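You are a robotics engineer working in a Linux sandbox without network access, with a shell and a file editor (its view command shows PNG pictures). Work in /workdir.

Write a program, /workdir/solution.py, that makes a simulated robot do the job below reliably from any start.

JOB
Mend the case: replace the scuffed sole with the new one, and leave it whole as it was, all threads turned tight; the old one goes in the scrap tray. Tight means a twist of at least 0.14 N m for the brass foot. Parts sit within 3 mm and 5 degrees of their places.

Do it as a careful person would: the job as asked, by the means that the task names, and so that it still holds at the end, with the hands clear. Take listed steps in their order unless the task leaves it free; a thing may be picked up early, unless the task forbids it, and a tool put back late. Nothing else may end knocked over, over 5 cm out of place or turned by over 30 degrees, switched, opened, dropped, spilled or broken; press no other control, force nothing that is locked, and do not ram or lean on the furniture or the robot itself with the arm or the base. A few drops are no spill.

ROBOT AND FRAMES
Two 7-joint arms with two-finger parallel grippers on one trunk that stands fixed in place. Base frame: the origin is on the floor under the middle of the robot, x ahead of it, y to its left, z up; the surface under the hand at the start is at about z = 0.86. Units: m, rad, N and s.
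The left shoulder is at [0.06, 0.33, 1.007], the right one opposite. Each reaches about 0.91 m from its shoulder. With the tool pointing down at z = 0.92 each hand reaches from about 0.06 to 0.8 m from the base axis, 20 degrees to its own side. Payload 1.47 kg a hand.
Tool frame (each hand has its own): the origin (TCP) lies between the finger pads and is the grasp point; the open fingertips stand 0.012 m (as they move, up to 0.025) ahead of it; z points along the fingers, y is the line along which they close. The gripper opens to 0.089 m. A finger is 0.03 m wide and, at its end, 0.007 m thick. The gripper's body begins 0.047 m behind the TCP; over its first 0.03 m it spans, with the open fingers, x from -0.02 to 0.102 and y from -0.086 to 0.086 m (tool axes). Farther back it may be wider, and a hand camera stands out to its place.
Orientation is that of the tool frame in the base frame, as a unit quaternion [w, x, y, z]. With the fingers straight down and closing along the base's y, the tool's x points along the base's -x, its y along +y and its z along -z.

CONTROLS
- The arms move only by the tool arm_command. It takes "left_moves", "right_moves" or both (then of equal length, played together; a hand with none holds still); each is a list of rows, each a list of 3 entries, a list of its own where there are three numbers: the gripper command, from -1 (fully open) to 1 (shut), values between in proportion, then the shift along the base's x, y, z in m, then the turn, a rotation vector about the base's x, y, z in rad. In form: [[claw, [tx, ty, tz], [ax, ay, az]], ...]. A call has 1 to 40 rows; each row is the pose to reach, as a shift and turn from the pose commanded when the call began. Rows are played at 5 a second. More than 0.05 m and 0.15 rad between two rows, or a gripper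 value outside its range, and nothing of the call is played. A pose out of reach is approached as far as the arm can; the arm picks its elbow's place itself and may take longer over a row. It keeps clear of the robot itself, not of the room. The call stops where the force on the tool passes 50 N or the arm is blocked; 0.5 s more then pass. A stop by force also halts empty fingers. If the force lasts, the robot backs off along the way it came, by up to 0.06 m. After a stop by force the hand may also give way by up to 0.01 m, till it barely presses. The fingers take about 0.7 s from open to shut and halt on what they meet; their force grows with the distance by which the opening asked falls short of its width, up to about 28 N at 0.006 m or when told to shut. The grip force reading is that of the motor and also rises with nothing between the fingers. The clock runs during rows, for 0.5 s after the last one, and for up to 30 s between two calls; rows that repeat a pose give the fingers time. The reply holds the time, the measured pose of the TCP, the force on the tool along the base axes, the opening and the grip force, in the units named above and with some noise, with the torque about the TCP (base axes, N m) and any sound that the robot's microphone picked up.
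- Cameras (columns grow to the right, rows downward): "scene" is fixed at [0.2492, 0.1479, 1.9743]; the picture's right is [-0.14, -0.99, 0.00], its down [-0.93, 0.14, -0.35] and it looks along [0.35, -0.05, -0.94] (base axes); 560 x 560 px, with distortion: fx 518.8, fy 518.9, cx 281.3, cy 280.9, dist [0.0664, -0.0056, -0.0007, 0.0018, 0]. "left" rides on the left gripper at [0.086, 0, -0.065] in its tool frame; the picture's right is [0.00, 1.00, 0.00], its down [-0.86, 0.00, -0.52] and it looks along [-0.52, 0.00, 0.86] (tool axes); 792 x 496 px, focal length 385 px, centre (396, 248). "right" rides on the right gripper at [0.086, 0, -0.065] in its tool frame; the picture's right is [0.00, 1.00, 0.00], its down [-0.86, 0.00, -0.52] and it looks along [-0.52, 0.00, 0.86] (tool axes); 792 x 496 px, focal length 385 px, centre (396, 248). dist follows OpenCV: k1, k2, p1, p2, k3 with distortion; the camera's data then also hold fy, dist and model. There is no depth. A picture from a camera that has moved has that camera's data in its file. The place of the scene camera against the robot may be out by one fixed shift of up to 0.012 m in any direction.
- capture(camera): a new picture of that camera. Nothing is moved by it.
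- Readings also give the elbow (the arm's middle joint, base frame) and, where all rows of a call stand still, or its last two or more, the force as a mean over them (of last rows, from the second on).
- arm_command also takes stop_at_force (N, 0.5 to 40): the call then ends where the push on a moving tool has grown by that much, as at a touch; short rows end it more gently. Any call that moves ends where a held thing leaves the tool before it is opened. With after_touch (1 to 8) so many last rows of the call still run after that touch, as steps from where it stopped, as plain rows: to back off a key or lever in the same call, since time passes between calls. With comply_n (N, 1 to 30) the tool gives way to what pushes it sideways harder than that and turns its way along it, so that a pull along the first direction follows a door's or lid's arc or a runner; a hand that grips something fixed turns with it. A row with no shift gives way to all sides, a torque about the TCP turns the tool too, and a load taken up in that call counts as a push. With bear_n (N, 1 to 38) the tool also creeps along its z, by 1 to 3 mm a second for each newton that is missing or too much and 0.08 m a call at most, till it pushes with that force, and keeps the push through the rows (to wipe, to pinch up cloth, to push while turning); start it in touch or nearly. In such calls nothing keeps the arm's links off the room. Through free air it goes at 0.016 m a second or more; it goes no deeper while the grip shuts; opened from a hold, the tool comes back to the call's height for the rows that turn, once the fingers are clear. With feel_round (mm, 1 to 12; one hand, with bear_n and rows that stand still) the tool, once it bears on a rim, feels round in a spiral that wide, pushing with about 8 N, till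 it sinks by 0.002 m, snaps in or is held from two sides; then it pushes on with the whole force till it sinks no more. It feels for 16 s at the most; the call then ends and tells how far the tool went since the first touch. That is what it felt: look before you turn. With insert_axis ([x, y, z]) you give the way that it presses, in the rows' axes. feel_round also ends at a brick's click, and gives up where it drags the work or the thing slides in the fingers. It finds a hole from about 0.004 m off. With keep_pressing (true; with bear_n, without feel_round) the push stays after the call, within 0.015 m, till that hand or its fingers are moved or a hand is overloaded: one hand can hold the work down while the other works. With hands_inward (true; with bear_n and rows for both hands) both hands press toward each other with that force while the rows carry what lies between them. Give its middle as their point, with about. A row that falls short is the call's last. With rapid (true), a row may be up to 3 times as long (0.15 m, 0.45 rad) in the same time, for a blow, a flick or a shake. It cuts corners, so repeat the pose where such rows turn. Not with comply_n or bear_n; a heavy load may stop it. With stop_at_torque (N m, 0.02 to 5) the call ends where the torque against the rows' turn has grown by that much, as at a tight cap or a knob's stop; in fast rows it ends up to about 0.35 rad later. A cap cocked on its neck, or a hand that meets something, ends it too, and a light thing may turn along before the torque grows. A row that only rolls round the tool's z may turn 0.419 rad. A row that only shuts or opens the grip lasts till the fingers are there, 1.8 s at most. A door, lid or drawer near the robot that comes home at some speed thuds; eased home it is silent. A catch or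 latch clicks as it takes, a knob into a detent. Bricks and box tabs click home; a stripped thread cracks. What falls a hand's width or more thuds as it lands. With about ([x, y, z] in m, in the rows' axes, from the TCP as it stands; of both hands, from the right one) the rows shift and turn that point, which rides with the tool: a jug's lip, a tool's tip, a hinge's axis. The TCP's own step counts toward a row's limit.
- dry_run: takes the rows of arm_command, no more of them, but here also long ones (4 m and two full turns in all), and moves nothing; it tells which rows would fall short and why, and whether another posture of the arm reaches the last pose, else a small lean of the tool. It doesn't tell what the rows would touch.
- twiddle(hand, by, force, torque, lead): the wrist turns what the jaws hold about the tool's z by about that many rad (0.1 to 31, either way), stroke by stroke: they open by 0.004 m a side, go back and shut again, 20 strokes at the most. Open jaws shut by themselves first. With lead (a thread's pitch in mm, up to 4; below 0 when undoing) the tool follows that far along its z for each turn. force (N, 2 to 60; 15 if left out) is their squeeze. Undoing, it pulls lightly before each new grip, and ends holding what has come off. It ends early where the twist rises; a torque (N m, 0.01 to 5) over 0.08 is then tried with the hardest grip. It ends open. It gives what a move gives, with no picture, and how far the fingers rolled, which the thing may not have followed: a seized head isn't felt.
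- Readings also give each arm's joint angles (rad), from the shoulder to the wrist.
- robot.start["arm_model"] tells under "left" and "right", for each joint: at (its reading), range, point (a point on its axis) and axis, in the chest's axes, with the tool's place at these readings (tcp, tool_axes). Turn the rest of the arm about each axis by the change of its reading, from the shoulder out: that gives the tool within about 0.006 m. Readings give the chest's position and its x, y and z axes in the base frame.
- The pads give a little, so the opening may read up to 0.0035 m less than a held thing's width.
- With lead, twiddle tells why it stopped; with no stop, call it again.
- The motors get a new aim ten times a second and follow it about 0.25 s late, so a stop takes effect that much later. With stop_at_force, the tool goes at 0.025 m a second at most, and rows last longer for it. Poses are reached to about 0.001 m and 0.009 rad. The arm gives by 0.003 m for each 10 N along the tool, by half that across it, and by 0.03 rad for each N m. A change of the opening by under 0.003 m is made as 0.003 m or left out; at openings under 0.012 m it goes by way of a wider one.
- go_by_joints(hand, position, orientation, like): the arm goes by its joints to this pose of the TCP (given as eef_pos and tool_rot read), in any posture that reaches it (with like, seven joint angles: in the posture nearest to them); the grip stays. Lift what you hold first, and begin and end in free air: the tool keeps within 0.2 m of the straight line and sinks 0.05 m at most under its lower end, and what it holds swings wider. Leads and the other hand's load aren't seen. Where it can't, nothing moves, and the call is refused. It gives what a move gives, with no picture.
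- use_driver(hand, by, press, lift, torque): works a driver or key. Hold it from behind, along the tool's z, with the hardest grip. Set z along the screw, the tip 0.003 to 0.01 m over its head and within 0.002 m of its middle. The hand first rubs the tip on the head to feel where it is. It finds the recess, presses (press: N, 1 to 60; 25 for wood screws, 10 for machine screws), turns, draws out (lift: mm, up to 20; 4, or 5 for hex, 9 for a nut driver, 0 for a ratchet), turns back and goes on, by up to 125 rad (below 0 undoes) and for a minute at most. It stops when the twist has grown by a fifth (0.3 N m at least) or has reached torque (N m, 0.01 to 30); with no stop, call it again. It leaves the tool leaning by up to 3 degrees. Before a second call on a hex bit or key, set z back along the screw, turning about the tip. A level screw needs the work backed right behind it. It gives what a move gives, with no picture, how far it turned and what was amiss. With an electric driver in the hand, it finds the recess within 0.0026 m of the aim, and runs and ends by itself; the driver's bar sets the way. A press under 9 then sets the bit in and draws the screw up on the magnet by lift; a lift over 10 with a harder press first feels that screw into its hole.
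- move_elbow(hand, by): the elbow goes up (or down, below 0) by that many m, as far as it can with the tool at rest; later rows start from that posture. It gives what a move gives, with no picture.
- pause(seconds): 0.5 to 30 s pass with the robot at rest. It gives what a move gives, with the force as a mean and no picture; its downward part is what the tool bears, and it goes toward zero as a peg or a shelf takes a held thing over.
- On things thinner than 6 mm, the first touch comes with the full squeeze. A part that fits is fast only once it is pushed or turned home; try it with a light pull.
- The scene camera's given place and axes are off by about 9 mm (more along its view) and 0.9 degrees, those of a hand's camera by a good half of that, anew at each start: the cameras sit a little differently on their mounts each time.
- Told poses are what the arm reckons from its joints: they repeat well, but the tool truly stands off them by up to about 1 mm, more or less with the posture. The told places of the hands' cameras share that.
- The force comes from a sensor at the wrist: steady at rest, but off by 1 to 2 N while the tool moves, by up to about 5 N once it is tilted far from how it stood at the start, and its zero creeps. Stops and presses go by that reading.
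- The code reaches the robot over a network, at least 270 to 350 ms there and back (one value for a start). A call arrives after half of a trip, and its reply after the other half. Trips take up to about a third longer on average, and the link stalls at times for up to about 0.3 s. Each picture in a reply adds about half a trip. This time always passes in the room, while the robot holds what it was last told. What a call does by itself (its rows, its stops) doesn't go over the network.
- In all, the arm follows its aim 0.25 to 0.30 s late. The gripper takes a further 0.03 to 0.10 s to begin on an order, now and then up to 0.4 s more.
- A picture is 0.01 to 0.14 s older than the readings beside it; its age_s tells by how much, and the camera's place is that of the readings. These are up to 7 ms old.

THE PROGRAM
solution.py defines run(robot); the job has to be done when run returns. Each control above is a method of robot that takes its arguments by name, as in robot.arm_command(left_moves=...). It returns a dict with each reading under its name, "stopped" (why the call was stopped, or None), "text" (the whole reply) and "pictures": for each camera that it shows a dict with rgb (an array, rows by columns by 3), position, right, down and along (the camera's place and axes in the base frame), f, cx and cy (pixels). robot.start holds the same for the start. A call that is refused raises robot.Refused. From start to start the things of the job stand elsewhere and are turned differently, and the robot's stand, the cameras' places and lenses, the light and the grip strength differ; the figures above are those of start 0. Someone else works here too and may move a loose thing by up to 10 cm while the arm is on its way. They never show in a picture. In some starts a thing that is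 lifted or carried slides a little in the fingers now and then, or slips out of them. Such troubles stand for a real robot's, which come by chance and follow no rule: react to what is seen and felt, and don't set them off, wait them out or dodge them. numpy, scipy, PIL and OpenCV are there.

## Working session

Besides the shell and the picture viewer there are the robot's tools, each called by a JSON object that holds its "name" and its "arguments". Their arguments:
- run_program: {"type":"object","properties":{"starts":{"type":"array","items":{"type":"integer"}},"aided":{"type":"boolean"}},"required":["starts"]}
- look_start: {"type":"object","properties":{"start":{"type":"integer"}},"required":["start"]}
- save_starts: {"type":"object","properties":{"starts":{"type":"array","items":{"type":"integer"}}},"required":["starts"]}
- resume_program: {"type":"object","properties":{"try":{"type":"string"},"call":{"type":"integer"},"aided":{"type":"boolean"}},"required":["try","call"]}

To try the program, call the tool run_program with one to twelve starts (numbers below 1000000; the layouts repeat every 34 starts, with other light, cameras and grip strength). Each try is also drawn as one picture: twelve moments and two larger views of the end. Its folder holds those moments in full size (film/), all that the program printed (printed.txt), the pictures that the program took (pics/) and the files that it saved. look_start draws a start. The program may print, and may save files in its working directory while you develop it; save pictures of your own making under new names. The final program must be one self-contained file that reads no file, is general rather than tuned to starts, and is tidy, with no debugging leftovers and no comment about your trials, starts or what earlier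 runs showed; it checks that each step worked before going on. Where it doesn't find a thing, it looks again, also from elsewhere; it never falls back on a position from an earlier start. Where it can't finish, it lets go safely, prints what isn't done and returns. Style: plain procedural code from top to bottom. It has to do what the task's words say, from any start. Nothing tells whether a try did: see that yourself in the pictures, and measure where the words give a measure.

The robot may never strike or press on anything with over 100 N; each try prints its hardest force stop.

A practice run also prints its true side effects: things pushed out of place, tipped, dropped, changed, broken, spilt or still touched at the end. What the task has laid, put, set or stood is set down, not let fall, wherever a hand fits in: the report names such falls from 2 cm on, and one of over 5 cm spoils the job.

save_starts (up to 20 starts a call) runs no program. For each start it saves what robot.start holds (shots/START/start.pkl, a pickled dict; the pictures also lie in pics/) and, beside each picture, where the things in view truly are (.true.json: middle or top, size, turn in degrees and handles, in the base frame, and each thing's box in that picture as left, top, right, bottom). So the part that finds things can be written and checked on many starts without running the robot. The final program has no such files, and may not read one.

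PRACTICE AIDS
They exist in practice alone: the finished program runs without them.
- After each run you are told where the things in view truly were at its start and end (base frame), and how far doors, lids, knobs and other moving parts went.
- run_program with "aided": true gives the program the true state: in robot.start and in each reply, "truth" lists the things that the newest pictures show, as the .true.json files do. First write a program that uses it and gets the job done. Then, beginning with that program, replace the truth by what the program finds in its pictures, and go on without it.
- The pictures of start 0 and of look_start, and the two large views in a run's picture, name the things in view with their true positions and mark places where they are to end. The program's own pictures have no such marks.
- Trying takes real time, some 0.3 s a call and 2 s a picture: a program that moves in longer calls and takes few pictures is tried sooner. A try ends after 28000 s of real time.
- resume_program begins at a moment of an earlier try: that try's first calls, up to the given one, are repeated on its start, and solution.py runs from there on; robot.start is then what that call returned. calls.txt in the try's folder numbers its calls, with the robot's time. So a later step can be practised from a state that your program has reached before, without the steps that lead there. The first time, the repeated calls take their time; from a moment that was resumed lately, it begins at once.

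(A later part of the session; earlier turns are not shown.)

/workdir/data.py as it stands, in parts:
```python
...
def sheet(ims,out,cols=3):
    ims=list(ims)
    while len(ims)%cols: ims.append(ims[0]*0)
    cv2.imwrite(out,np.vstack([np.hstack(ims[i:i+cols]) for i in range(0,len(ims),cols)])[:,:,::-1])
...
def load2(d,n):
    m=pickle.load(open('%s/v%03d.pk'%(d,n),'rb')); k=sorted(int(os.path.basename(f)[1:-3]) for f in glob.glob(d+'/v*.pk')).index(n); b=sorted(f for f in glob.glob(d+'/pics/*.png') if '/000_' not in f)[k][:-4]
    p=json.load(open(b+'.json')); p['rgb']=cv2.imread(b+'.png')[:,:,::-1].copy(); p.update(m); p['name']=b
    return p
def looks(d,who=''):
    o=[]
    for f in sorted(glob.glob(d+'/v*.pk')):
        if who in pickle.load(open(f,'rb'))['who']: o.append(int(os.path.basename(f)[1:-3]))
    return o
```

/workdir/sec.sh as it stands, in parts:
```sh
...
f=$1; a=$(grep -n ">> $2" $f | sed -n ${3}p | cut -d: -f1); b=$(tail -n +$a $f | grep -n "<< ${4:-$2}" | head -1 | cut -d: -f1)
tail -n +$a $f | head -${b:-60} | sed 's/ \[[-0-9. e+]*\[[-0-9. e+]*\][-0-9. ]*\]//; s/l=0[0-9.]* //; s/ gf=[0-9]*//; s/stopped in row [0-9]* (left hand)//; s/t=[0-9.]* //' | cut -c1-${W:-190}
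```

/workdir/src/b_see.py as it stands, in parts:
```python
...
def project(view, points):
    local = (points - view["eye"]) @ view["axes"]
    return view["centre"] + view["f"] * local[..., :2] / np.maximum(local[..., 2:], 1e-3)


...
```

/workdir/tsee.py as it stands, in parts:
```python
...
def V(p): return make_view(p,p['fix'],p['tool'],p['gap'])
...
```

{"name": "run_program", "arguments": {"starts": [0,1,2,3,5,6,8,10,11,12,15,22], "aided": true}}

```text
start 0: the program ran to its end; ended at 1075 s after 521 calls; force stops 0; side effects: none; picture: runs/012_start0/film.png
truly, at the start (base frame, m): green vanity case middle [0.544, 0.034, 0.92], turned -104.0 degrees; new sole middle [0.565, 0.451, 0.882], turned -112.0 degrees; guard rim middle [0.549, 0.033, 0.968], turned -104.0 degrees; brass foot middle [0.522, 0.124, 0.98], turned -104.0 degrees; brass foot middle [0.483, -0.035, 0.98], turned -104.0 degrees; brass foot middle [0.615, 0.101, 0.98], turned -104.0 degrees; brass foot middle [0.575, -0.058, 0.98], turned -104.0 degrees; scuffed sole middle [0.549, 0.033, 0.974], turned -104.0 degrees; scrap tray top [0.605, -0.282, 0.863], turned -102.0 degrees; repair board middle [0.529, 0.373, 0.864], turned -81.0 degrees
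truly, at the end (base frame, m): green vanity case middle [0.542, 0.036, 0.92], turned -104.0 degrees; new sole middle [0.546, 0.034, 0.974], turned -104.0 degrees; guard rim middle [0.545, 0.034, 0.968], turned -104.0 degrees; brass foot middle [0.52, 0.126, 0.98], turned 37.0 degrees; brass foot middle [0.48, -0.033, 0.98], turned 25.0 degrees; brass foot middle [0.612, 0.102, 0.98], turned 15.0 degrees; brass foot middle [0.572, -0.057, 0.98], turned 6.0 degrees; scuffed sole middle [0.621, -0.275, 0.878], turned -102.0 degrees; scrap tray top [0.605, -0.282, 0.863], turned -102.0 degrees; repair board middle [0.53, 0.373, 0.864], turned -81.0 degrees
Done

start 1: the program ran to its end; ended at 1096 s after 535 calls; force stops 0; side effects: none; picture: runs/012_start1/film.png
truly, at the start (base frame, m): green vanity case middle [0.579, 0.034, 0.92], turned -97.0 degrees; new sole middle [0.648, 0.447, 0.882], turned 138.0 degrees; guard rim middle [0.584, 0.033, 0.968], turned -97.0 degrees; brass foot middle [0.547, 0.12, 0.98], turned -97.0 degrees; brass foot middle [0.526, -0.042, 0.98], turned -97.0 degrees; brass foot middle [0.641, 0.108, 0.98], turned -97.0 degrees; brass foot middle [0.62, -0.054, 0.98], turned -97.0 degrees; scuffed sole middle [0.584, 0.033, 0.974], turned -97.0 degrees; scrap tray top [0.509, -0.286, 0.863], turned -78.0 degrees; scrap tray middle [0.509, -0.286, 0.875], turned -78.0 degrees
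truly, at the end (base frame, m): green vanity case middle [0.578, 0.041, 0.92], turned -97.0 degrees; new sole middle [0.583, 0.04, 0.974], turned 83.0 degrees; guard rim middle [0.584, 0.04, 0.968], turned -97.0 degrees; brass foot middle [0.546, 0.128, 0.98], turned -46.0 degrees; brass foot middle [0.525, -0.035, 0.98], turned 31.0 degrees; brass foot middle [0.64, 0.115, 0.98], turned 31.0 degrees; brass foot middle [0.619, -0.047, 0.98], turned 12.0 degrees; scuffed sole middle [0.509, -0.284, 0.878], turned -78.0 degrees; scrap tray top [0.509, -0.286, 0.863], turned -78.0 degrees; repair board middle [0.55, 0.374, 0.864], turned -84.0 degrees; scrap tray middle [0.509, -0.286, 0.875], turned -78.0 degrees
Done

start 2: the program ran to its end; ended at 1027 s after 499 calls; force stops 0; side effects: none; picture: runs/012_start2/film.png
truly, at the start (base frame, m): green vanity case middle [0.606, 0.074, 0.92], turned -89.0 degrees; new sole middle [0.534, 0.379, 0.882], turned -100.0 degrees; guard rim middle [0.61, 0.074, 0.968], turned -89.0 degrees; brass foot middle [0.561, 0.155, 0.98], turned -89.0 degrees; brass foot middle [0.565, -0.009, 0.98], turned -89.0 degrees; brass foot middle [0.656, 0.158, 0.98], turned -89.0 degrees; brass foot middle [0.66, -0.006, 0.98], turned -89.0 degrees; scuffed sole middle [0.61, 0.074, 0.974], turned -89.0 degrees; scrap tray top [0.525, -0.243, 0.863], turned -65.0 degrees; scrap tray middle [0.525, -0.243, 0.875], turned -65.0 degrees
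truly, at the end (base frame, m): green vanity case middle [0.603, 0.077, 0.92], turned -88.0 degrees; new sole middle [0.609, 0.077, 0.974], turned -88.0 degrees; guard rim middle [0.609, 0.077, 0.968], turned -88.0 degrees; brass foot middle [0.558, 0.158, 0.98], turned 49.0 degrees; brass foot middle [0.563, -0.006, 0.98], turned 30.0 degrees; brass foot middle [0.653, 0.161, 0.98], turned 32.0 degrees; brass foot middle [0.658, -0.003, 0.98], turned 47.0 degrees; scuffed sole middle [0.523, -0.242, 0.878], turned -65.0 degrees; scrap tray top [0.525, -0.243, 0.863], turned -65.0 degrees; repair board middle [0.608, 0.432, 0.864], turned -91.0 degrees; scrap tray middle [0.525, -0.243, 0.875], turned -65.0 degrees
Done

start 3: the program ran to its end; ended at 1144 s after 559 calls; force stops 0; side effects: none; picture: runs/012_start3/film.png
truly, at the start (base frame, m): green vanity case middle [0.634, 0.181, 0.92], turned -110.0 degrees; new sole middle [0.669, 0.453, 0.882], turned -28.0 degrees; guard rim middle [0.638, 0.179, 0.968], turned -110.0 degrees; brass foot middle [0.622, 0.273, 0.98], turned -110.0 degrees; brass foot middle [0.566, 0.119, 0.98], turned -110.0 degrees; brass foot middle [0.711, 0.24, 0.98], turned -110.0 degrees; brass foot middle [0.655, 0.086, 0.98], turned -110.0 degrees; scuffed sole middle [0.638, 0.179, 0.974], turned -110.0 degrees; scrap tray top [0.606, -0.136, 0.863], turned -87.0 degrees; scrap tray middle [0.606, -0.136, 0.875], turned -87.0 degrees
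truly, at the end (base frame, m): green vanity case middle [0.633, 0.182, 0.92], turned -110.0 degrees; new sole middle [0.637, 0.182, 0.974], turned -110.0 degrees; guard rim middle [0.638, 0.181, 0.968], turned -110.0 degrees; brass foot middle [0.62, 0.274, 0.98], turned -33.0 degrees; brass foot middle [0.564, 0.12, 0.98], turned -111.0 degrees; brass foot middle [0.709, 0.242, 0.98], turned 31.0 degrees; brass foot middle [0.654, 0.088, 0.98], turned 16.0 degrees; scuffed sole middle [0.607, -0.137, 0.878], turned -87.0 degrees; scrap tray top [0.606, -0.136, 0.863], turned -87.0 degrees; repair board middle [0.601, 0.534, 0.864], turned -97.0 degrees
Done

start 5: the program ran to its end; ended at 1063 s after 499 calls; force stops 0; side effects: none; picture: runs/012_start5/film.png
truly, at the start (base frame, m): green vanity case middle [0.563, 0.041, 0.92], turned -66.0 degrees; new sole middle [0.546, 0.353, 0.882], turned -142.0 degrees; guard rim middle [0.567, 0.043, 0.968], turned -66.0 degrees; brass foot middle [0.491, 0.099, 0.98], turned -66.0 degrees; brass foot middle [0.557, -0.052, 0.98], turned -66.0 degrees; brass foot middle [0.578, 0.137, 0.98], turned -66.0 degrees; brass foot middle [0.644, -0.013, 0.98], turned -66.0 degrees; scuffed sole middle [0.567, 0.043, 0.974], turned -66.0 degrees; scrap tray top [0.568, -0.263, 0.863], turned -72.0 degrees; scrap tray middle [0.568, -0.263, 0.875], turned -72.0 degrees; repair board middle [0.536, 0.361, 0.864], turned -97.0 degrees
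truly, at the end (base frame, m): green vanity case middle [0.563, 0.042, 0.92], turned -66.0 degrees; new sole middle [0.567, 0.045, 0.974], turned 114.0 degrees; guard rim middle [0.567, 0.045, 0.968], turned -67.0 degrees; brass foot middle [0.491, 0.1, 0.98], turned 82.0 degrees; brass foot middle [0.557, -0.05, 0.98], turned 41.0 degrees; brass foot middle [0.578, 0.138, 0.98], turned 93.0 degrees; brass foot middle [0.644, -0.012, 0.98], turned 38.0 degrees; scuffed sole middle [0.569, -0.263, 0.878], turned -72.0 degrees; scrap tray top [0.568, -0.263, 0.863], turned -72.0 degrees; repair board middle [0.536, 0.361, 0.864], turned -97.0 degrees
Done

start 6: the program ran to its end; ended at 1039 s after 499 calls; force stops 0; side effects: none; picture: runs/012_start6/film.png
truly, at the start (base frame, m): green vanity case middle [0.586, 0.097, 0.92], turned -102.0 degrees; new sole middle [0.718, 0.452, 0.882], turned 110.0 degrees; guard rim middle [0.59, 0.096, 0.968], turned -102.0 degrees; brass foot middle [0.562, 0.186, 0.98], turned -102.0 degrees; brass foot middle [0.527, 0.026, 0.98], turned -102.0 degrees; brass foot middle [0.654, 0.166, 0.98], turned -102.0 degrees; brass foot middle [0.619, 0.006, 0.98], turned -102.0 degrees; scuffed sole middle [0.59, 0.096, 0.974], turned -102.0 degrees; scrap tray top [0.677, -0.223, 0.863], turned -108.0 degrees
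truly, at the end (base frame, m): green vanity case middle [0.584, 0.096, 0.92], turned -103.0 degrees; new sole middle [0.589, 0.096, 0.974], turned 77.0 degrees; guard rim middle [0.589, 0.096, 0.968], turned -103.0 degrees; brass foot middle [0.56, 0.186, 0.98], turned 34.0 degrees; brass foot middle [0.524, 0.026, 0.98], turned 31.0 degrees; brass foot middle [0.653, 0.165, 0.98], turned -21.0 degrees; brass foot middle [0.617, 0.005, 0.98], turned 14.0 degrees; scuffed sole middle [0.677, -0.224, 0.878], turned -108.0 degrees; scrap tray top [0.677, -0.223, 0.863], turned -108.0 degrees
Done

start 8: the program crashed; ended at 1230 s after 603 calls; force stops 0; side effects: none; picture: runs/012_start8/film.png
truly, at the start (base frame, m): green vanity case middle [0.522, 0.151, 0.92], turned -140.0 degrees; new sole middle [0.699, 0.522, 0.882], turned -140.0 degrees; guard rim middle [0.525, 0.147, 0.968], turned -140.0 degrees; brass foot middle [0.557, 0.237, 0.98], turned -140.0 degrees; brass foot middle [0.431, 0.131, 0.98], turned -140.0 degrees; brass foot middle [0.618, 0.164, 0.98], turned -140.0 degrees; brass foot middle [0.492, 0.058, 0.98], turned -140.0 degrees; scuffed sole middle [0.525, 0.147, 0.974], turned -140.0 degrees; scrap tray top [0.728, -0.18, 0.863], turned -92.0 degrees
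truly, at the end (base frame, m): green vanity case middle [0.522, 0.147, 0.92], turned -141.0 degrees; new sole middle [0.526, 0.144, 0.974], turned 39.0 degrees; guard rim middle [0.525, 0.143, 0.968], turned -141.0 degrees; brass foot middle [0.361, 0.36, 0.871], turned -159.0 degrees; brass foot middle [0.491, 0.055, 0.98], turned 6.0 degrees; brass foot middle [0.431, 0.13, 0.98], turned -60.0 degrees; brass foot middle [0.56, 0.232, 0.98], turned 24.0 degrees; scuffed sole middle [0.73, -0.179, 0.878], turned -92.0 degrees; scrap tray top [0.728, -0.18, 0.863], turned -92.0 degrees; repair board middle [0.607, 0.474, 0.864], turned -79.0 degrees; scrap tray middle [0.728, -0.18, 0.875], turned -92.0 degrees
Traceback (most recent call last):
  File "solution.py", line 1453, in run
    screw_foot_on(number)
    ~~~~~~~~~~~~~^^^^^^^^
  File "solution.py", line 1421, in screw_foot_on
    pick_foot()
    ~~~~~~~~~^^
  File "solution.py", line 1498, in g
    r = f(*a, **k)
  File "solution.py", line 1171, in pick_foot
    place = find_foot()
  File "solution.py", line 725, in find_foot
    last = guess = state["feet"].pop(0)
                   ~~~~~~~~~~~~~~~~~^^^
IndexError: pop from empty list

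start 10: the program ran to its end; ended at 1120 s after 513 calls; force stops 0; side effects: none; picture: runs/012_start10/film.png
truly, at the start (base frame, m): green vanity case middle [0.576, 0.156, 0.92], turned -107.0 degrees; new sole middle [0.713, 0.556, 0.882], turned -98.0 degrees; guard rim middle [0.581, 0.155, 0.968], turned -107.0 degrees; brass foot middle [0.559, 0.247, 0.98], turned -107.0 degrees; brass foot middle [0.511, 0.09, 0.98], turned -107.0 degrees; brass foot middle [0.65, 0.219, 0.98], turned -107.0 degrees; brass foot middle [0.602, 0.062, 0.98], turned -107.0 degrees; scuffed sole middle [0.581, 0.155, 0.974], turned -107.0 degrees; scrap tray top [0.633, -0.136, 0.863], turned -91.0 degrees; scrap tray middle [0.633, -0.136, 0.875], turned -91.0 degrees
truly, at the end (base frame, m): green vanity case middle [0.577, 0.159, 0.92], turned -107.0 degrees; new sole middle [0.582, 0.157, 0.974], turned -107.0 degrees; guard rim middle [0.581, 0.157, 0.968], turned -107.0 degrees; brass foot middle [0.56, 0.25, 0.98], turned 25.0 degrees; brass foot middle [0.512, 0.093, 0.98], turned -84.0 degrees; brass foot middle [0.651, 0.222, 0.98], turned 7.0 degrees; brass foot middle [0.603, 0.066, 0.98], turned 44.0 degrees; scuffed sole middle [0.632, -0.137, 0.878], turned -91.0 degrees; scrap tray top [0.633, -0.136, 0.863], turned -91.0 degrees; repair board middle [0.562, 0.481, 0.864], turned -91.0 degrees
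Done

start 11: the program ran to its end; ended at 605 s after 282 calls; force stops 0; side effects: none; picture: runs/012_start11/film.png
truly, at the start (base frame, m): green vanity case middle [0.51, -0.022, 0.92], turned -78.0 degrees; new sole middle [0.792, 0.32, 0.882], turned -169.0 degrees; guard rim middle [0.515, -0.021, 0.968], turned -78.0 degrees; brass foot middle [0.451, 0.049, 0.98], turned -78.0 degrees; brass foot middle [0.485, -0.111, 0.98], turned -78.0 degrees; brass foot middle [0.544, 0.069, 0.98], turned -78.0 degrees; brass foot middle [0.578, -0.092, 0.98], turned -78.0 degrees; scuffed sole middle [0.515, -0.021, 0.974], turned -78.0 degrees; scrap tray top [0.569, -0.337, 0.863], turned -71.0 degrees
truly, at the end (base frame, m): green vanity case middle [0.453, -0.004, 0.92], turned -78.0 degrees; new sole middle [0.792, 0.32, 0.882], turned -169.0 degrees; guard rim middle [0.365, 0.284, 0.863], turned -90.0 degrees; brass foot middle [0.461, 0.47, 0.868], turned 44.0 degrees; brass foot middle [0.529, 0.47, 0.868], turned 32.0 degrees; brass foot middle [0.596, 0.465, 0.868], turned 54.0 degrees; brass foot middle [0.396, 0.469, 0.868], turned 11.0 degrees; scuffed sole middle [0.29, -0.166, 0.874], turned -90.0 degrees; scrap tray top [0.569, -0.337, 0.863], turned -71.0 degrees; scrap tray middle [0.569, -0.337, 0.875], turned -71.0 degrees
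Not done: the old sole is not in the tray

start 12: the program ran to its end; ended at 332 s after 157 calls; force stops 0; side effects: none; picture: runs/012_start12/film.png
truly, at the start (base frame, m): green vanity case middle [0.634, 0.142, 0.92], turned -81.0 degrees; new sole middle [0.548, 0.431, 0.882], turned -21.0 degrees; guard rim middle [0.638, 0.142, 0.968], turned -81.0 degrees; brass foot middle [0.579, 0.216, 0.98], turned -81.0 degrees; brass foot middle [0.604, 0.054, 0.98], turned -81.0 degrees; brass foot middle [0.672, 0.231, 0.98], turned -81.0 degrees; brass foot middle [0.698, 0.069, 0.98], turned -81.0 degrees; scuffed sole middle [0.638, 0.142, 0.974], turned -81.0 degrees; scrap tray top [0.649, -0.186, 0.863], turned -91.0 degrees; scrap tray middle [0.649, -0.186, 0.875], turned -91.0 degrees
truly, at the end (base frame, m): green vanity case middle [0.571, 0.164, 0.92], turned -81.0 degrees; new sole middle [0.548, 0.431, 0.882], turned -21.0 degrees; guard rim middle [0.575, 0.165, 0.968], turned -81.0 degrees; brass foot middle [0.335, 0.375, 0.868], turned 142.0 degrees; brass foot middle [0.445, -0.09, 0.868], turned -64.0 degrees; brass foot middle [0.609, 0.253, 0.98], turned -81.0 degrees; brass foot middle [0.335, 0.445, 0.868], turned -28.0 degrees; scuffed sole middle [0.575, 0.165, 0.974], turned -81.0 degrees; scrap tray top [0.649, -0.186, 0.863], turned -91.0 degrees; repair board middle [0.573, 0.472, 0.864], turned -109.0 degrees
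Not done: the left hand did not get to [ 0.45 -0.09  1.05]

start 15: the program ran to its end; ended at 1427 s after 712 calls; force stops 0; side effects: none; picture: runs/012_start15/film.png
truly, at the start (base frame, m): green vanity case middle [0.572, 0.021, 0.92], turned -81.0 degrees; new sole middle [0.679, 0.344, 0.882], turned -46.0 degrees; guard rim middle [0.576, 0.022, 0.968], turned -81.0 degrees; brass foot middle [0.517, 0.096, 0.98], turned -81.0 degrees; brass foot middle [0.542, -0.067, 0.98], turned -81.0 degrees; brass foot middle [0.611, 0.11, 0.98], turned -81.0 degrees; brass foot middle [0.636, -0.052, 0.98], turned -81.0 degrees; scuffed sole middle [0.576, 0.022, 0.974], turned -81.0 degrees; scrap tray top [0.732, -0.271, 0.863], turned -94.0 degrees
truly, at the end (base frame, m): green vanity case middle [0.571, 0.019, 0.92], turned -81.0 degrees; new sole middle [0.575, 0.019, 0.974], turned -81.0 degrees; guard rim middle [0.575, 0.019, 0.968], turned 99.0 degrees; brass foot middle [0.516, 0.093, 0.98], turned 51.0 degrees; brass foot middle [0.541, -0.069, 0.98], turned 43.0 degrees; brass foot middle [0.609, 0.108, 0.98], turned 35.0 degrees; brass foot middle [0.635, -0.054, 0.98], turned 33.0 degrees; scuffed sole middle [0.73, -0.27, 0.878], turned -94.0 degrees; scrap tray top [0.732, -0.271, 0.863], turned -94.0 degrees
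Done

start 22: the program ran to its end; ended at 1146 s after 540 calls; force stops 0; side effects: none; picture: runs/012_start22/film.png
truly, at the start (base frame, m): green vanity case middle [0.518, 0.07, 0.92], turned -98.0 degrees; new sole middle [0.636, 0.389, 0.882], turned 46.0 degrees; guard rim middle [0.522, 0.07, 0.968], turned -98.0 degrees; brass foot middle [0.487, 0.157, 0.98], turned -98.0 degrees; brass foot middle [0.464, -0.005, 0.98], turned -98.0 degrees; brass foot middle [0.581, 0.144, 0.98], turned -98.0 degrees; brass foot middle [0.558, -0.018, 0.98], turned -98.0 degrees; scuffed sole middle [0.522, 0.07, 0.974], turned -98.0 degrees; scrap tray top [0.666, -0.278, 0.863], turned -97.0 degrees
truly, at the end (base frame, m): green vanity case middle [0.518, 0.07, 0.92], turned -99.0 degrees; new sole middle [0.523, 0.069, 0.974], turned 81.0 degrees; guard rim middle [0.523, 0.069, 0.968], turned -99.0 degrees; brass foot middle [0.488, 0.158, 0.98], turned 64.0 degrees; brass foot middle [0.463, -0.004, 0.98], turned 28.0 degrees; brass foot middle [0.582, 0.143, 0.98], turned 17.0 degrees; brass foot middle [0.557, -0.019, 0.98], turned 8.0 degrees; scuffed sole middle [0.669, -0.277, 0.878], turned 82.0 degrees; scrap tray top [0.666, -0.278, 0.863], turned -97.0 degrees; repair board middle [0.568, 0.387, 0.864], turned -104.0 degrees
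Done
```

```bash
cd /workdir; for d in runs/012_*; do echo "== $d $(grep -c 'left the tool' $d/log.txt) slips"; grep -n "left the tool\|heard" $d/log.txt | sed 's/ \[[-0-9. e+]*\[[-0-9. e+]*\][-0-9. ]*\]//; s/F=.*gap/gap/; s/stopped in row//; s/the commanded pose is now the measured one//' | cut -c1-200;  grep "<< .* False" $d/log.txt | cut -c1-24 | sort | uniq -c | tr '\n' ' '; echo; done
```

```text
== runs/012_start0 1 slips
97:#71 t=135.4 l 20r -> p=[ 337.   348.6 1050. ] f=15.87 l=0.46 gap=0.0000 gf=23 j7=0.49  17 (left hand): the held thing left the tool;  heard: thud

== runs/012_start1 0 slips

== runs/012_start10 0 slips

== runs/012_start11 0 slips
      7 << pick_sole False case  
== runs/012_start12 0 slips

== runs/012_start15 0 slips

== runs/012_start2 0 slips

== runs/012_start22 0 slips
      1 << start_foot False case 
== runs/012_start3 0 slips

== runs/012_start5 0 slips

== runs/012_start6 0 slips

== runs/012_start8 3 slips
92:#63 t=127.0 l 10r{'_force': 9} -> p=[ 556.9  236.3 1024. ] f=146.17 l=0.32 gap=0.0000 gf=23 j7=2.73  7 (left hand): the held thing left the tool;  
192:#137 t=280.6 l 20r{'_force': 4.0} -> p=[305.1 524.8 904.7] f=45.18 l=0.46 gap=0.0000 gf=22 j7=0.63  5 (left hand): the held thing left the tool;  
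581:#407 t=800.9 l 5r -> p=[ 365.3  305.  1050.5] f=22.49 l=0.16 gap=0.0000 gf=22 j7=1.33  5 (left hand): the held thing left the tool;  heard: thud
      1 << start_foot False case       1 << unscrew False case 52 
```

```bash
cd /workdir && sh_() { sed 's/ \[[-0-9. e+]*\[[-0-9. e+]*\][-0-9. ]*\]//; s/ gf=[0-9]*//; s/stopped in row [0-9]* (left hand)//; s/t=[0-9.]* //; s/ T=\[[^]]*\]//; s/the commanded pose.*//; s/the force on the tool changed.*/TOUCH/' | cut -c1-${1:-190}; }; tail -22 runs/012_start12/log.txt | sh_ 330; echo; tail -22 runs/012_start11/log.txt | sh_ 200
```

```text
#141 l 15r -> p=[ 541.4   75.9 1001.1] f=158.80 l=0.34 F=[0.1, -0.2, -0.1] gap=0.0324 j7=-2.37  
#142 l 2r -> p=[ 541.7   76.1 1001. ] f=158.80 l=0.26 F=[-0.1, -0.2, 0.0] gap=0.0216 j7=-2.37  
#143 l 15r{'torque': 0.12} -> p=[ 541.6   75.6 1001.5] f=92.75 l=0.32 F=[-0.1, 0.7, -0.1] gap=0.0216 j7=2.38  
     turned 21.374346449343182
#144 l 2r -> p=[ 541.8   75.8 1002.3] f=92.59 l=0.32 F=[0.0, 0.6, -0.3] gap=0.0216 j7=2.38  
#145 l 2r -> p=[ 541.5   75.8 1003.3] f=92.59 l=0.32 F=[0.0, 0.7, -0.7] gap=0.0216 j7=2.37  
#146 l 2r -> p=[ 541.8   75.8 1004.3] f=92.59 l=0.32 F=[-0.2, 0.6, -0.5] gap=0.0216 j7=2.37  
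#147 l 10r{'_force': 9} -> p=[ 541.9   76.2 1029.9] f=92.59 l=0.32 F=[0.0, 0.3, -0.5] gap=0.0216 j7=2.37  
<< unscrew True case 571 164 920 -81/0; new 548 431 882 -21/0; rim 575 165 968 -81/0; foot 335 375 868 142/0; foot 542 76 1011 74/1; foot 609 253 980 -81/0; foot 335 445 868 -28/0; scu 575 165 974 -81/0; tray 649 -186 875 -91/0
>> park_foot
#148 l 2r -> p=[ 541.7   76.5 1050.1] f=92.59 l=0.32 F=[-0.1, 0.3, -0.6] gap=0.0216 j7=2.36  
#149 l 20r -> p=[ 451.   -80.4 1051. ] f=-38.07 l=0.11 F=[0.1, 0.4, -0.7] gap=0.0216 j7=0.61  left hand out of reach, approached as far as the arm can: row 19 (row 19: joint 1 at its end (1 is at the shoulder); short by 0.011 m and 0.122 rad)
#150 l 2r -> p=[ 450.3  -81.6 1050.7] f=-38.64 l=0.11 F=[0.1, -0.2, -0.6] gap=0.0216 j7=0.60  left hand out of reach, approached as far as the arm can: row 1 (row 1: joint 1 at its end (1 is at the shoulder); short by 0.011 m and 0.105 rad)
#151 l 5r -> p=[445.5 -89.7 927.5] f=-45.28 l=0.49 F=[0.0, 0.5, -0.4] gap=0.0216 j7=0.59  
#152 l 20r{'_force': 4.0} -> p=[445.8 -90.2 886.5] f=-45.28 l=0.49 F=[-0.1, 0.5, 0.4] gap=0.0216 j7=0.62 : TOUCH
#153 l 2r -> p=[445.8 -90.2 886.5] f=-45.28 l=0.49 F=[-0.1, 0.4, -0.1] gap=0.0356 j7=0.62  
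#154 l 4r -> p=[446.  -89.9 926.6] f=-45.28 l=0.49 F=[-0.1, 0.3, 0.1] gap=0.0356 j7=0.59  
<< park_foot  case 571 164 920 -81/0; new 548 431 882 -21/0; rim 575 165 968 -81/0; foot 335 375 868 142/0; foot 445 -90 868 -64/0; foot 609 253 980 -81/0; foot 335 445 868 -28/0; scu 575 165 974 -81/0; tray 649 -186 875 -91/0
>> slide_case
#155 l 3r -> p=[ 444.7  -87.9 1037.3] f=-45.13 l=0.26 F=[-0.2, 0.5, 0.1] gap=0.0888 j7=0.54  left hand out of reach, approached as far as the arm can: row 2 (row 2: joint 1 at its end (1 is at the shoulder); short by 0.013 m and 0.0 rad)
#156 l 2r -> p=[ 444.8  -88.  1038.3] f=-45.13 l=0.26 F=[0.0, 0.2, -0.1] gap=0.0888 j7=0.53  left hand out of reach, approached as far as the arm can: row 1 (row 1: joint 1 at its end (1 is at the shoulder); short by 0.011 m and 0.0 rad)
#157 l 9r -> p=[ 300.1  480.4 1170.5] f=31.94 l=0.11 F=[0.1, -0.2, -0.1] gap=0.0888 j7=1.10  

#270 look right look<find<scrap_old_sole
     find old sole (array([ 288.8, -174. ,  850.1]), np.float64(89.68)) 0.99
>> pick_sole
#271 r 11r -> p=[ 289.  -173.7 1049.6] f=179.89 l=0.11 F=[-0.3, -0.2, 0.3] gap=0.0423 j7=-1.24  
#272 r 3r -> p=[ 288.6 -173.3  933.2] f=179.66 l=0.23 F=[-0.1, -0.5, 0.1] gap=0.0423 j7=-1.44  
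#273 look right look<pick_plate<pick_sole
     close old sole [ 293.9 -175.9  848.4] 89.71 0.36
<< pick_sole False case 453 -4 920 -78/0; new 792 320 882 -169/0; rim 365 284 863 -90/0; foot 461 470 868 44/0; foot 529 470 868 32/0; foot 596 465 868 54/0; foot 396 469 868 11/0; scu 290 -166 874 -9
#274 r 3r -> p=[ 288.2 -172.8 1050.6] f=179.66 l=0.26 F=[-0.4, -0.4, 0.2] gap=0.0888 j7=-1.41  
#275 r 10r -> p=[ 571.1 -345.2 1050.1] f=18.89 l=0.23 F=[-0.3, -0.3, 0.3] gap=0.0888 j7=0.32  
#276 look right look<find<scrap_old_sole
     find tray (array([ 571.4, -345.1,  848.5]), np.float64(109.18)) 0.7
#277 r 6r -> p=[ 289.  -174.  1049.6] f=-0.23 l=0.16 F=[0.1, -0.4, 0.2] gap=0.0888 j7=1.30  
#278 look right look<find<scrap_old_sole
     find old sole (array([ 289. , -174.2,  850.1]), np.float64(89.65)) 0.94
>> pick_sole
#279 r 11r -> p=[ 289.  -174.3 1049.6] f=179.66 l=0.00 F=[-0.3, -0.2, 0.2] gap=0.0416 j7=-1.25  
#280 r 3r -> p=[ 289.2 -173.7  933.6] f=179.43 l=0.00 F=[-0.1, -0.3, 0.3] gap=0.0416 j7=-1.43  
#281 look right look<pick_plate<pick_sole
     close old sole [ 293.1 -175.3  848.7] 88.87 0.31
<< pick_sole False case 453 -4 920 -78/0; new 792 320 882 -169/0; rim 365 284 863 -90/0; foot 461 470 868 44/0; foot 529 470 868 32/0; foot 596 465 868 54/0; foot 396 469 868 11/0; scu 290 -166 874 -9
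#282 l 2r -> p=[ 299.7  480.2 1169.8] f=32.05 l=0.32 F=[0.6, 0.3, 0.2] gap=0.0888 j7=0.43  
```

```bash
cd /workdir && tail -3 runs/012_start12/calls.txt | cut -c1-250; grep -c "out of reach" runs/012_*/log.txt runs/010*/log.txt | tr '\n' ' '; grep -h -o "(row [0-9]*: [^;]*;" runs/012_*/log.txt | sed 's/row [0-9]*//' | sort | uniq -c; cat > show.sh <<'E'
sed 's/ \[[-0-9. e+]*\[[-0-9. e+]*\][-0-9. ]*\]//; s/ gf=[0-9]*//; s/stopped in row [0-9]* (left hand)//; s/t=[0-9.]* //; s/ T=\[[^]]*\]//; s/; the commanded pose is now the measured one//; s/the force on the tool changed.*/TOUCH/; s/case [0-9].*rim [0-9 /-]*;//' | cut -c1-${1:-190}
E
sed -n '97,135p' runs/012_start0/log.txt | sh show.sh 170
```

```text
155 328.6 s arm_command
156 329.7 s arm_command
157 332.3 s arm_command
runs/012_start0/log.txt:0 runs/012_start1/log.txt:0 runs/012_start10/log.txt:0 runs/012_start11/log.txt:0 runs/012_start12/log.txt:4 runs/012_start15/log.txt:56 runs/012_start2/log.txt:0 runs/012_start22/log.txt:0 runs/012_start3/log.txt:0 runs/012_start5/log.txt:0 runs/012_start6/log.txt:0 runs/012_start8/log.txt:0 runs/010_start22/log.txt:0 runs/010_start32/log.txt:0 runs/010_start9/log.txt:0       4 (: joint 1 at its end (1 is at the shoulder);
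      2 (: joint 1, 7 at its end (1 is at the shoulder);
     54 (: joint 7 at its end (1 is at the shoulder);
#71 l 20r -> p=[ 337.   348.6 1050. ] f=15.87 l=0.46 F=[0.6, -0.2, 0.1] gap=0.0000 j7=0.49 : the held thing left the tool heard: thud
#72 l 2r -> p=[ 336.8  348.5 1050.1] f=15.87 l=0.46 F=[0.2, -0.3, 0.0] gap=0.0360 j7=0.49  
#73 l 4r -> p=[ 336.4  348.5 1090.3] f=15.87 l=0.46 F=[0.6, -0.1, 0.0] gap=0.0360 j7=0.48  
>> pick_foot
#74 l 2r -> p=[ 336.9  348.2 1050.1] f=3.67 l=0.11 F=[0.1, -0.1, 0.2] gap=0.0600 j7=0.30  
#75 look left look<find_foot<pick_foot
     foot seen [350.9 319.2 860. ]
#76 l 2r -> p=[ 350.6  319.5 1050.1] f=-2.06 l=0.11 F=[0.4, 0.0, 0.3] gap=0.0600 j7=0.27  
#77 look left look<find_foot<pick_foot
     foot seen [351.6 318.5 860. ]
#78 l 2r -> p=[ 351.5  318.3 1050.1] f=-0.11 l=0.00 F=[0.1, -0.1, -0.1] gap=0.0440 j7=0.30  
#79 l 3r -> p=[351.  318.4 932.4] f=0.00 l=0.00 F=[0.3, -0.2, 0.2] gap=0.0440 j7=0.32  
#80 look left look<pick_foot<g
     foot [350.7 319.  860. ] [-2.3 -0.4  0. ] 1.0
     bore 0.42
#81 l 3r -> p=[350.8 319.1 922.8] f=-0.11 l=0.00 F=[0.5, -0.3, -0.3] gap=0.0440 j7=0.31  
#82 l 14r{'_force': 4.0} -> p=[350.7 319.4 890.5] f=-0.11 l=0.00 F=[0.2, -0.1, 0.0] gap=0.0440 j7=0.31 : TOUCH
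#83 l 2r -> p=[351.  319.3 892.6] f=-0.11 l=0.11 F=[0.2, 0.0, 0.1] gap=0.0440 j7=0.31  
#84 l 2r -> p=[350.9 319.3 892.4] f=-0.11 l=0.00 F=[0.2, 0.3, 0.1] gap=0.0220 j7=0.31  
#85 l 2r -> p=[350.9 319.3 892.4] f=-0.11 l=0.00 F=[0.3, -0.5, -0.1] gap=0.0376 j7=0.31  
#86 l 6r -> p=[350.9 319.6 892.5] f=-89.84 l=0.16 F=[0.3, 0.0, 0.2] gap=0.0380 j7=-1.06  
#87 l 2r -> p=[350.9 319.6 892.7] f=-89.68 l=0.16 F=[0.3, -0.2, 0.4] gap=0.0220 j7=-1.06  
     widths [array(0.022), array(0.022)]
#88 l 2r -> p=[350.9 319.6 892.7] f=-89.68 l=0.16 F=[0.1, -0.2, -0.1] gap=0.0376 j7=-1.06  
#89 l 6r -> p=[351.2 318.7 892.2] f=0.11 l=0.26 F=[0.5, -0.2, 0.2] gap=0.0380 j7=0.31  
#90 l 2r -> p=[351.2 318.6 892.3] f=-0.11 l=0.16 F=[0.1, -0.2, 0.1] gap=0.0220 j7=0.31  
     widths [array(0.022), array(0.022), array(0.022)]
#91 l 8r{'_force': 9} -> p=[351.  318.9 913. ] f=-0.11 l=0.16 F=[0.2, -0.2, -0.8] gap=0.0220 j7=0.31  
<< pick_foot   foot 351 319 889 -27/0; foot 465 -13 980 -104/0; foot 597 123 980 -104/0; foot 557 -36 980 -104/0; scu 531 55 974 -104/0
#92 l 5r -> p=[ 350.3  318.7 1049.6] f=-0.11 l=0.26 F=[0.2, -0.2, -0.6] gap=0.0220 j7=0.30  
#93 l 3r -> p=[ 315.2  374.8 1049.6] f=-0.11 l=0.26 F=[0.4, -0.2, -0.6] gap=0.0220 j7=0.20  
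#94 l 5r -> p=[315.3 375.3 927.3] f=-0.11 l=0.16 F=[0.2, -0.1, -0.4] gap=0.0220 j7=0.22  
#95 l 20r{'_force': 4.0} -> p=[315.1 375.2 892. ] f=-0.11 l=0.16 F=[0.3, -0.1, 0.1] gap=0.0220 j7=0.22 : TOUCH
#96 l 2r -> p=[315.1 375.2 892.1] f=-0.11 l=0.16 F=[0.5, -0.3, -0.1] gap=0.0356 j7=0.22  
#97 l 4r -> p=[315.2 374.7 932.3] f=-0.23 l=0.16 F=[0.5, -0.2, 0.0] gap=0.0356 j7=0.21  
<< park_foot   foot 315 375 868 -27/0; foot 465 -13 980 -104/0; foot 597 123 980 -104/0; foot 557 -36 980 -104/0; scu 531 55 974 -104/0
>> slide_case
#98 l 3r -> p=[ 315.4  374.7 1049.9] f=-0.11 l=0.26 F=[0.3, -0.3, -0.1] gap=0.0888 j7=0.20  
#99 l 6r -> p=[ 530.7   54.9 1089.6] f=-14.01 l=0.36 F=[0.2, -0.2, 0.7] gap=0.0888 j7=0.24  
```

```bash
cd /workdir && L=runs/012_start8/log.txt; grep -n "^<<\|^>> tip\|^>> fetch\|foot seen\|bore\|widths\|fetch\|foot \[" $L | sed 's/array//g; s/foot \([0-9]* [-0-9]* [0-9]*\)/F \1/g; s/; scu.*//' | sh show.sh 150 | sed -n '5,28p'; echo ...;  sed -n '581,$p' $L | grep -n "^<<\|^>> tip\|^>> fetch\|foot seen\|bore\|widths\|fetch\|foot \["  | sed 's/array//g; s/foot \([0-9]* [-0-9]* [0-9]*\)/F \1/g; s/; scu.*//' | sh show.sh 150 | head -40
```

```text
58:<< slide_case   F 557 237 980 -140/0; F 431 131 980 -140/0; F 618 164 980 -140/0; F 492 58 980 -140/0
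93:<< unscrew True  F 557 236 983 85/0; F 431 131 980 -140/0; F 618 164 980 -140/0; F 492 58 980 -140/0
100:     foot seen [555.6 233.1 965. ]
101:>> fetch_foot
102:     fetch 0.0 -0.37 0.027 0.004
115:<< fetch_foot   F 360 308 868 106/0; F 433 130 980 -141/0; F 620 160 980 -141/0; F 493 57 980 -141/0
119:     foot seen [361. 307. 860.]
123:     foot [360.  307.5 860. ] [-2.  -0.8 -0. ] 1.0
124:     bore 0.21
132:     widths [(0.0216), (0.0216)]
136:     widths [(0.0216), (0.0216), (0.0216)]
138:<< pick_foot   F 360 308 888 105/0; F 433 130 980 -141/0; F 620 160 980 -141/0; F 493 57 980 -141/0
145:<< park_foot   F 370 531 868 100/0; F 433 130 980 -141/0; F 620 160 980 -141/0; F 493 57 980 -141/0
152:<< slide_case   F 370 531 868 100/0; F 433 130 980 -141/0; F 620 160 980 -141/0; F 493 57 980 -141/0
187:<< unscrew True  F 370 531 868 100/0; F 433 130 980 -141/0; F 620 160 980 -141/0; F 492 56 1012 91/1
198:     foot seen [371.5 530.2 860. ]
202:     foot [370.8 530.4 860. ] [-2.2 -1.1 -0. ] 1.0
203:     bore 0.04
211:     widths [(0.0212), (0.0212)]
215:     widths [(0.0212), (0.0212), (0.0212)]
217:<< pick_foot   F 371 531 888 98/0; F 433 130 980 -141/0; F 620 160 980 -141/0; F 306 525 868 -8/0
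224:<< park_foot   F 265 155 868 -14/0; F 433 130 980 -141/0; F 620 160 980 -141/0; F 306 525 868 -8/0
231:<< slide_case   F 265 155 868 -14/0; F 433 130 980 -141/0; F 620 160 980 -141/0; F 306 525 868 -8/0
266:<< unscrew True  F 265 155 868 -14/0; F 433 131 1012 81/1; F 620 160 980 -141/0; F 306 525 868 -8/0
...
2:<< start_foot False  F 386 273 872 -37/151; F 370 610 868 1/0; F 445 645 868 -65/0; F 306 525 868 -8/0
11:<< slide_case  
15:     foot seen [382.3 275.6 860. ]
18:     foot seen [382.6 275.5 860. ]
19:>> fetch_foot
20:     fetch 45.0 0.0 0.033 0.079
34:<< fetch_foot   F 366 306 868 -62/180; F 370 610 868 1/0; F 445 645 868 -65/0; F 306 525 868 -8/0
38:     foot seen [365.1 305.1 860. ]
42:     foot [364.1 304.3 860. ] [-1.4 -1.   0. ] 0.82
43:     bore 1.0
51:     widths [(0.0216), (0.0216)]
55:     widths [(0.0216), (0.0216), (0.0216)]
56:>> tip_foot
74:<< tip_foot   F 361 360 871 -159/90; F 370 610 868 1/0; F 445 645 868 -65/0; F 306 525 868 -8/0
78:     foot seen [309.  522.6 860. ]
81:     foot seen [306.2 525.  860. ]
85:     foot [306.2 525.4 860. ] [-1.4 -1.3 -0. ] 1.0
86:     bore 0.42
94:     widths [(0.0216), (0.0216)]
98:     widths [(0.0216), (0.0216), (0.0216)]
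100:<< pick_foot   F 361 360 871 -159/90; F 370 610 868 1/0; F 445 645 868 -65/0; F 307 526 888 -6/0
115:<< start_foot True  F 361 360 871 -159/90; F 370 610 868 1/0; F 445 645 868 -65/0; F 560 233 983 30/0
141:<< tighten True  F 361 360 871 -159/90; F 370 610 868 1/0; F 445 645 868 -65/0; F 560 231 980 23/0
147:<< slide_case   F 361 360 871 -159/90; F 370 610 868 1/0; F 445 645 868 -65/0; F 560 231 980 23/0
151:     foot seen [370.5 609.9 860. ]
155:     foot [370.4 610.1 860. ] [-1.7 -1.7 -0. ] 1.0
156:     bore 0.17
164:     widths [(0.0212), (0.0212)]
168:     widths [(0.0212), (0.0212), (0.0212)]
170:<< pick_foot   F 361 360 871 -159/90; F 370 611 888 1/0; F 445 645 868 -65/0; F 560 231 980 23/0
185:<< start_foot True  F 361 360 871 -159/90; F 491 55 983 13/0; F 445 645 868 -65/0; F 560 231 980 23/0
211:<< tighten True  F 361 360 871 -159/90; F 491 55 980 6/0; F 445 645 868 -65/0; F 560 232 980 24/0
217:<< slide_case   F 361 360 871 -159/90; F 491 55 980 6/0; F 445 645 868 -65/0; F 560 232 980 24/0
221:     foot seen [445.8 645.3 860. ]
225:     foot [446. 645. 860.] [-1.6 -1.9 -0. ] 1.0
226:     bore 0.21
234:     widths [(0.0216), (0.0216)]
238:     widths [(0.0216), (0.0216), (0.0216)]
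240:<< pick_foot   F 361 360 871 -159/90; F 491 55 980 6/0; F 446 646 888 -64/0; F 560 232 980 24/0
255:<< start_foot True  F 361 360 871 -159/90; F 491 56 980 5/0; F 432 130 983 -47/0; F 561 232 980 24/0
```

```bash
cd /workdir && L=runs/012_start8/log.txt; sed -n '636,662p' $L | sh show.sh 150; cat > t6.py <<'E'
from tsee import *
d='runs/012_start8'; ims=[]
for n in looks(d,'_foot'):
    if n<407: continue
    p=load2(d,n); v=V(p)
    for x in p['truth']:
        if x['name']=='brass foot' and x.get('tilt',0)>30 and len(ims)<6:
            c=np.array(x['centre']); u=project(v,c).astype(int); r=int(385*0.025/np.linalg.norm(c-v['eye']))
            if r<u[0]<792-r and r<u[1]<496-r and v['clear'][u[1],u[0]]:
                print(n,x['tilt'],u); ims.append(cv2.resize(p['rgb'][u[1]-r:u[1]+r,u[0]-r:u[0]+r],(300,300),interpolation=cv2.INTER_CUBIC))
sheet(ims,'pics/a.png')
E
python t6.py
```

```text
>> tip_foot
#446 l 3r -> p=[363.8 304.7 916.1] f=22.26 l=0.26 F=[0.8, -0.5, -0.7] gap=0.0216 j7=1.33  
#447 l 5r -> p=[ 363.5  304.6 1050.6] f=22.26 l=0.36 F=[0.8, -0.4, -0.7] gap=0.0216 j7=1.29  
#448 l 14r -> p=[ 364.8  360.1 1049.7] f=-67.41 l=0.32 F=[0.6, -0.5, -0.6] gap=0.0216 j7=-0.14  
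#449 l 5r -> p=[365.3 359.6 917. ] f=-67.41 l=0.36 F=[0.7, -0.5, -0.5] gap=0.0216 j7=-0.22  
#450 l 18r{'_force': 4.0} -> p=[365.4 360.3 885.6] f=-67.41 l=0.32 F=[0.6, -0.4, 0.3] gap=0.0216 j7=-0.26 : TOUCH
#451 l 2r -> p=[365.4 360.3 885.6] f=-67.41 l=0.32 F=[0.8, -0.5, -0.1] gap=0.0356 j7=-0.26  
#452 l 4r -> p=[364.9 360.2 925.2] f=-67.41 l=0.32 F=[0.9, -0.3, -0.2] gap=0.0356 j7=-0.25  
#453 l 3r -> p=[374.2 338.7 928.7] f=-67.64 l=20.10 F=[0.6, -0.3, -0.3] gap=0.0443 j7=-0.10  
#454 l 2r -> p=[373.7 339.8 926.4] f=-67.57 l=19.93 F=[0.6, -0.2, -0.2] gap=0.0443 j7=-0.10  
#455 l 14r{'_force': 4.0} -> p=[368.2 352.8 887. ] f=-67.64 l=20.03 F=[0.5, -0.2, 0.5] gap=0.0443 j7=-0.12 : TOUCH
#456 l 2r -> p=[368.  352.8 888.3] f=-67.64 l=20.03 F=[0.7, -0.5, -0.1] gap=0.0443 j7=-0.12  
#457 l 2r -> p=[368.  352.7 888.8] f=-67.64 l=20.03 F=[0.4, -0.8, 0.7] gap=0.0216 j7=-0.12  
#458 l 3r -> p=[367.6 352.7 908. ] f=-67.64 l=20.03 F=[0.8, -0.3, -0.7] gap=0.0216 j7=-0.13  
#459 l 12r -> p=[359.1 374.3 909.1] f=-67.34 l=55.33 F=[0.7, -0.5, -0.4] gap=0.0216 j7=-0.99  
#460 l 16r{'_force': 4.0} -> p=[358.8 374.7 887. ] f=-67.45 l=55.22 F=[1.0, -0.2, 0.2] gap=0.0216 j7=-1.10 : TOUCH
#461 l 2r -> p=[358.8 374.6 887. ] f=-67.45 l=55.22 F=[1.0, -0.5, -0.1] gap=0.0356 j7=-1.10  
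#462 l 3r -> p=[346.9 404.6 910. ] f=-67.38 l=55.12 F=[0.9, -0.4, -0.2] gap=0.0356 j7=-1.15  
<< tip_foot   foot 361 360 871 -159/90; foot 370 610 868 1/0; foot 445 645 868 -65/0; foot 306 525 868 -8/0; scu 730 -179 878 -92/0
#463 l 3r -> p=[ 346.4  404.3 1050.4] f=-67.20 l=54.99 F=[0.8, -0.5, -0.3] gap=0.0598 j7=-0.96  
#464 l 8r -> p=[ 365.   359.6 1049.5] f=5.84 l=0.41 F=[1.0, -0.4, -0.2] gap=0.0598 j7=0.35  
#465 look left look<find_foot<pick_foot
     foot seen [309.  522.6 860. ]
#466 l 4r -> p=[ 309.2  523.  1049.6] f=37.56 l=0.26 F=[0.8, -0.5, 0.0] gap=0.0598 j7=0.49  
#467 look left look<find_foot<pick_foot
     foot seen [306.2 525.  860. ]
#468 l 2r -> p=[ 306.2  525.  1049.9] f=45.13 l=0.26 F=[1.0, -0.3, -0.1] gap=0.0436 j7=0.59  
432 180 [397 161]
435 180 [400 257]
465 90 [399 167]
467 90 [623 238]
470 90 [716 394]
485 90 [707 290]
```

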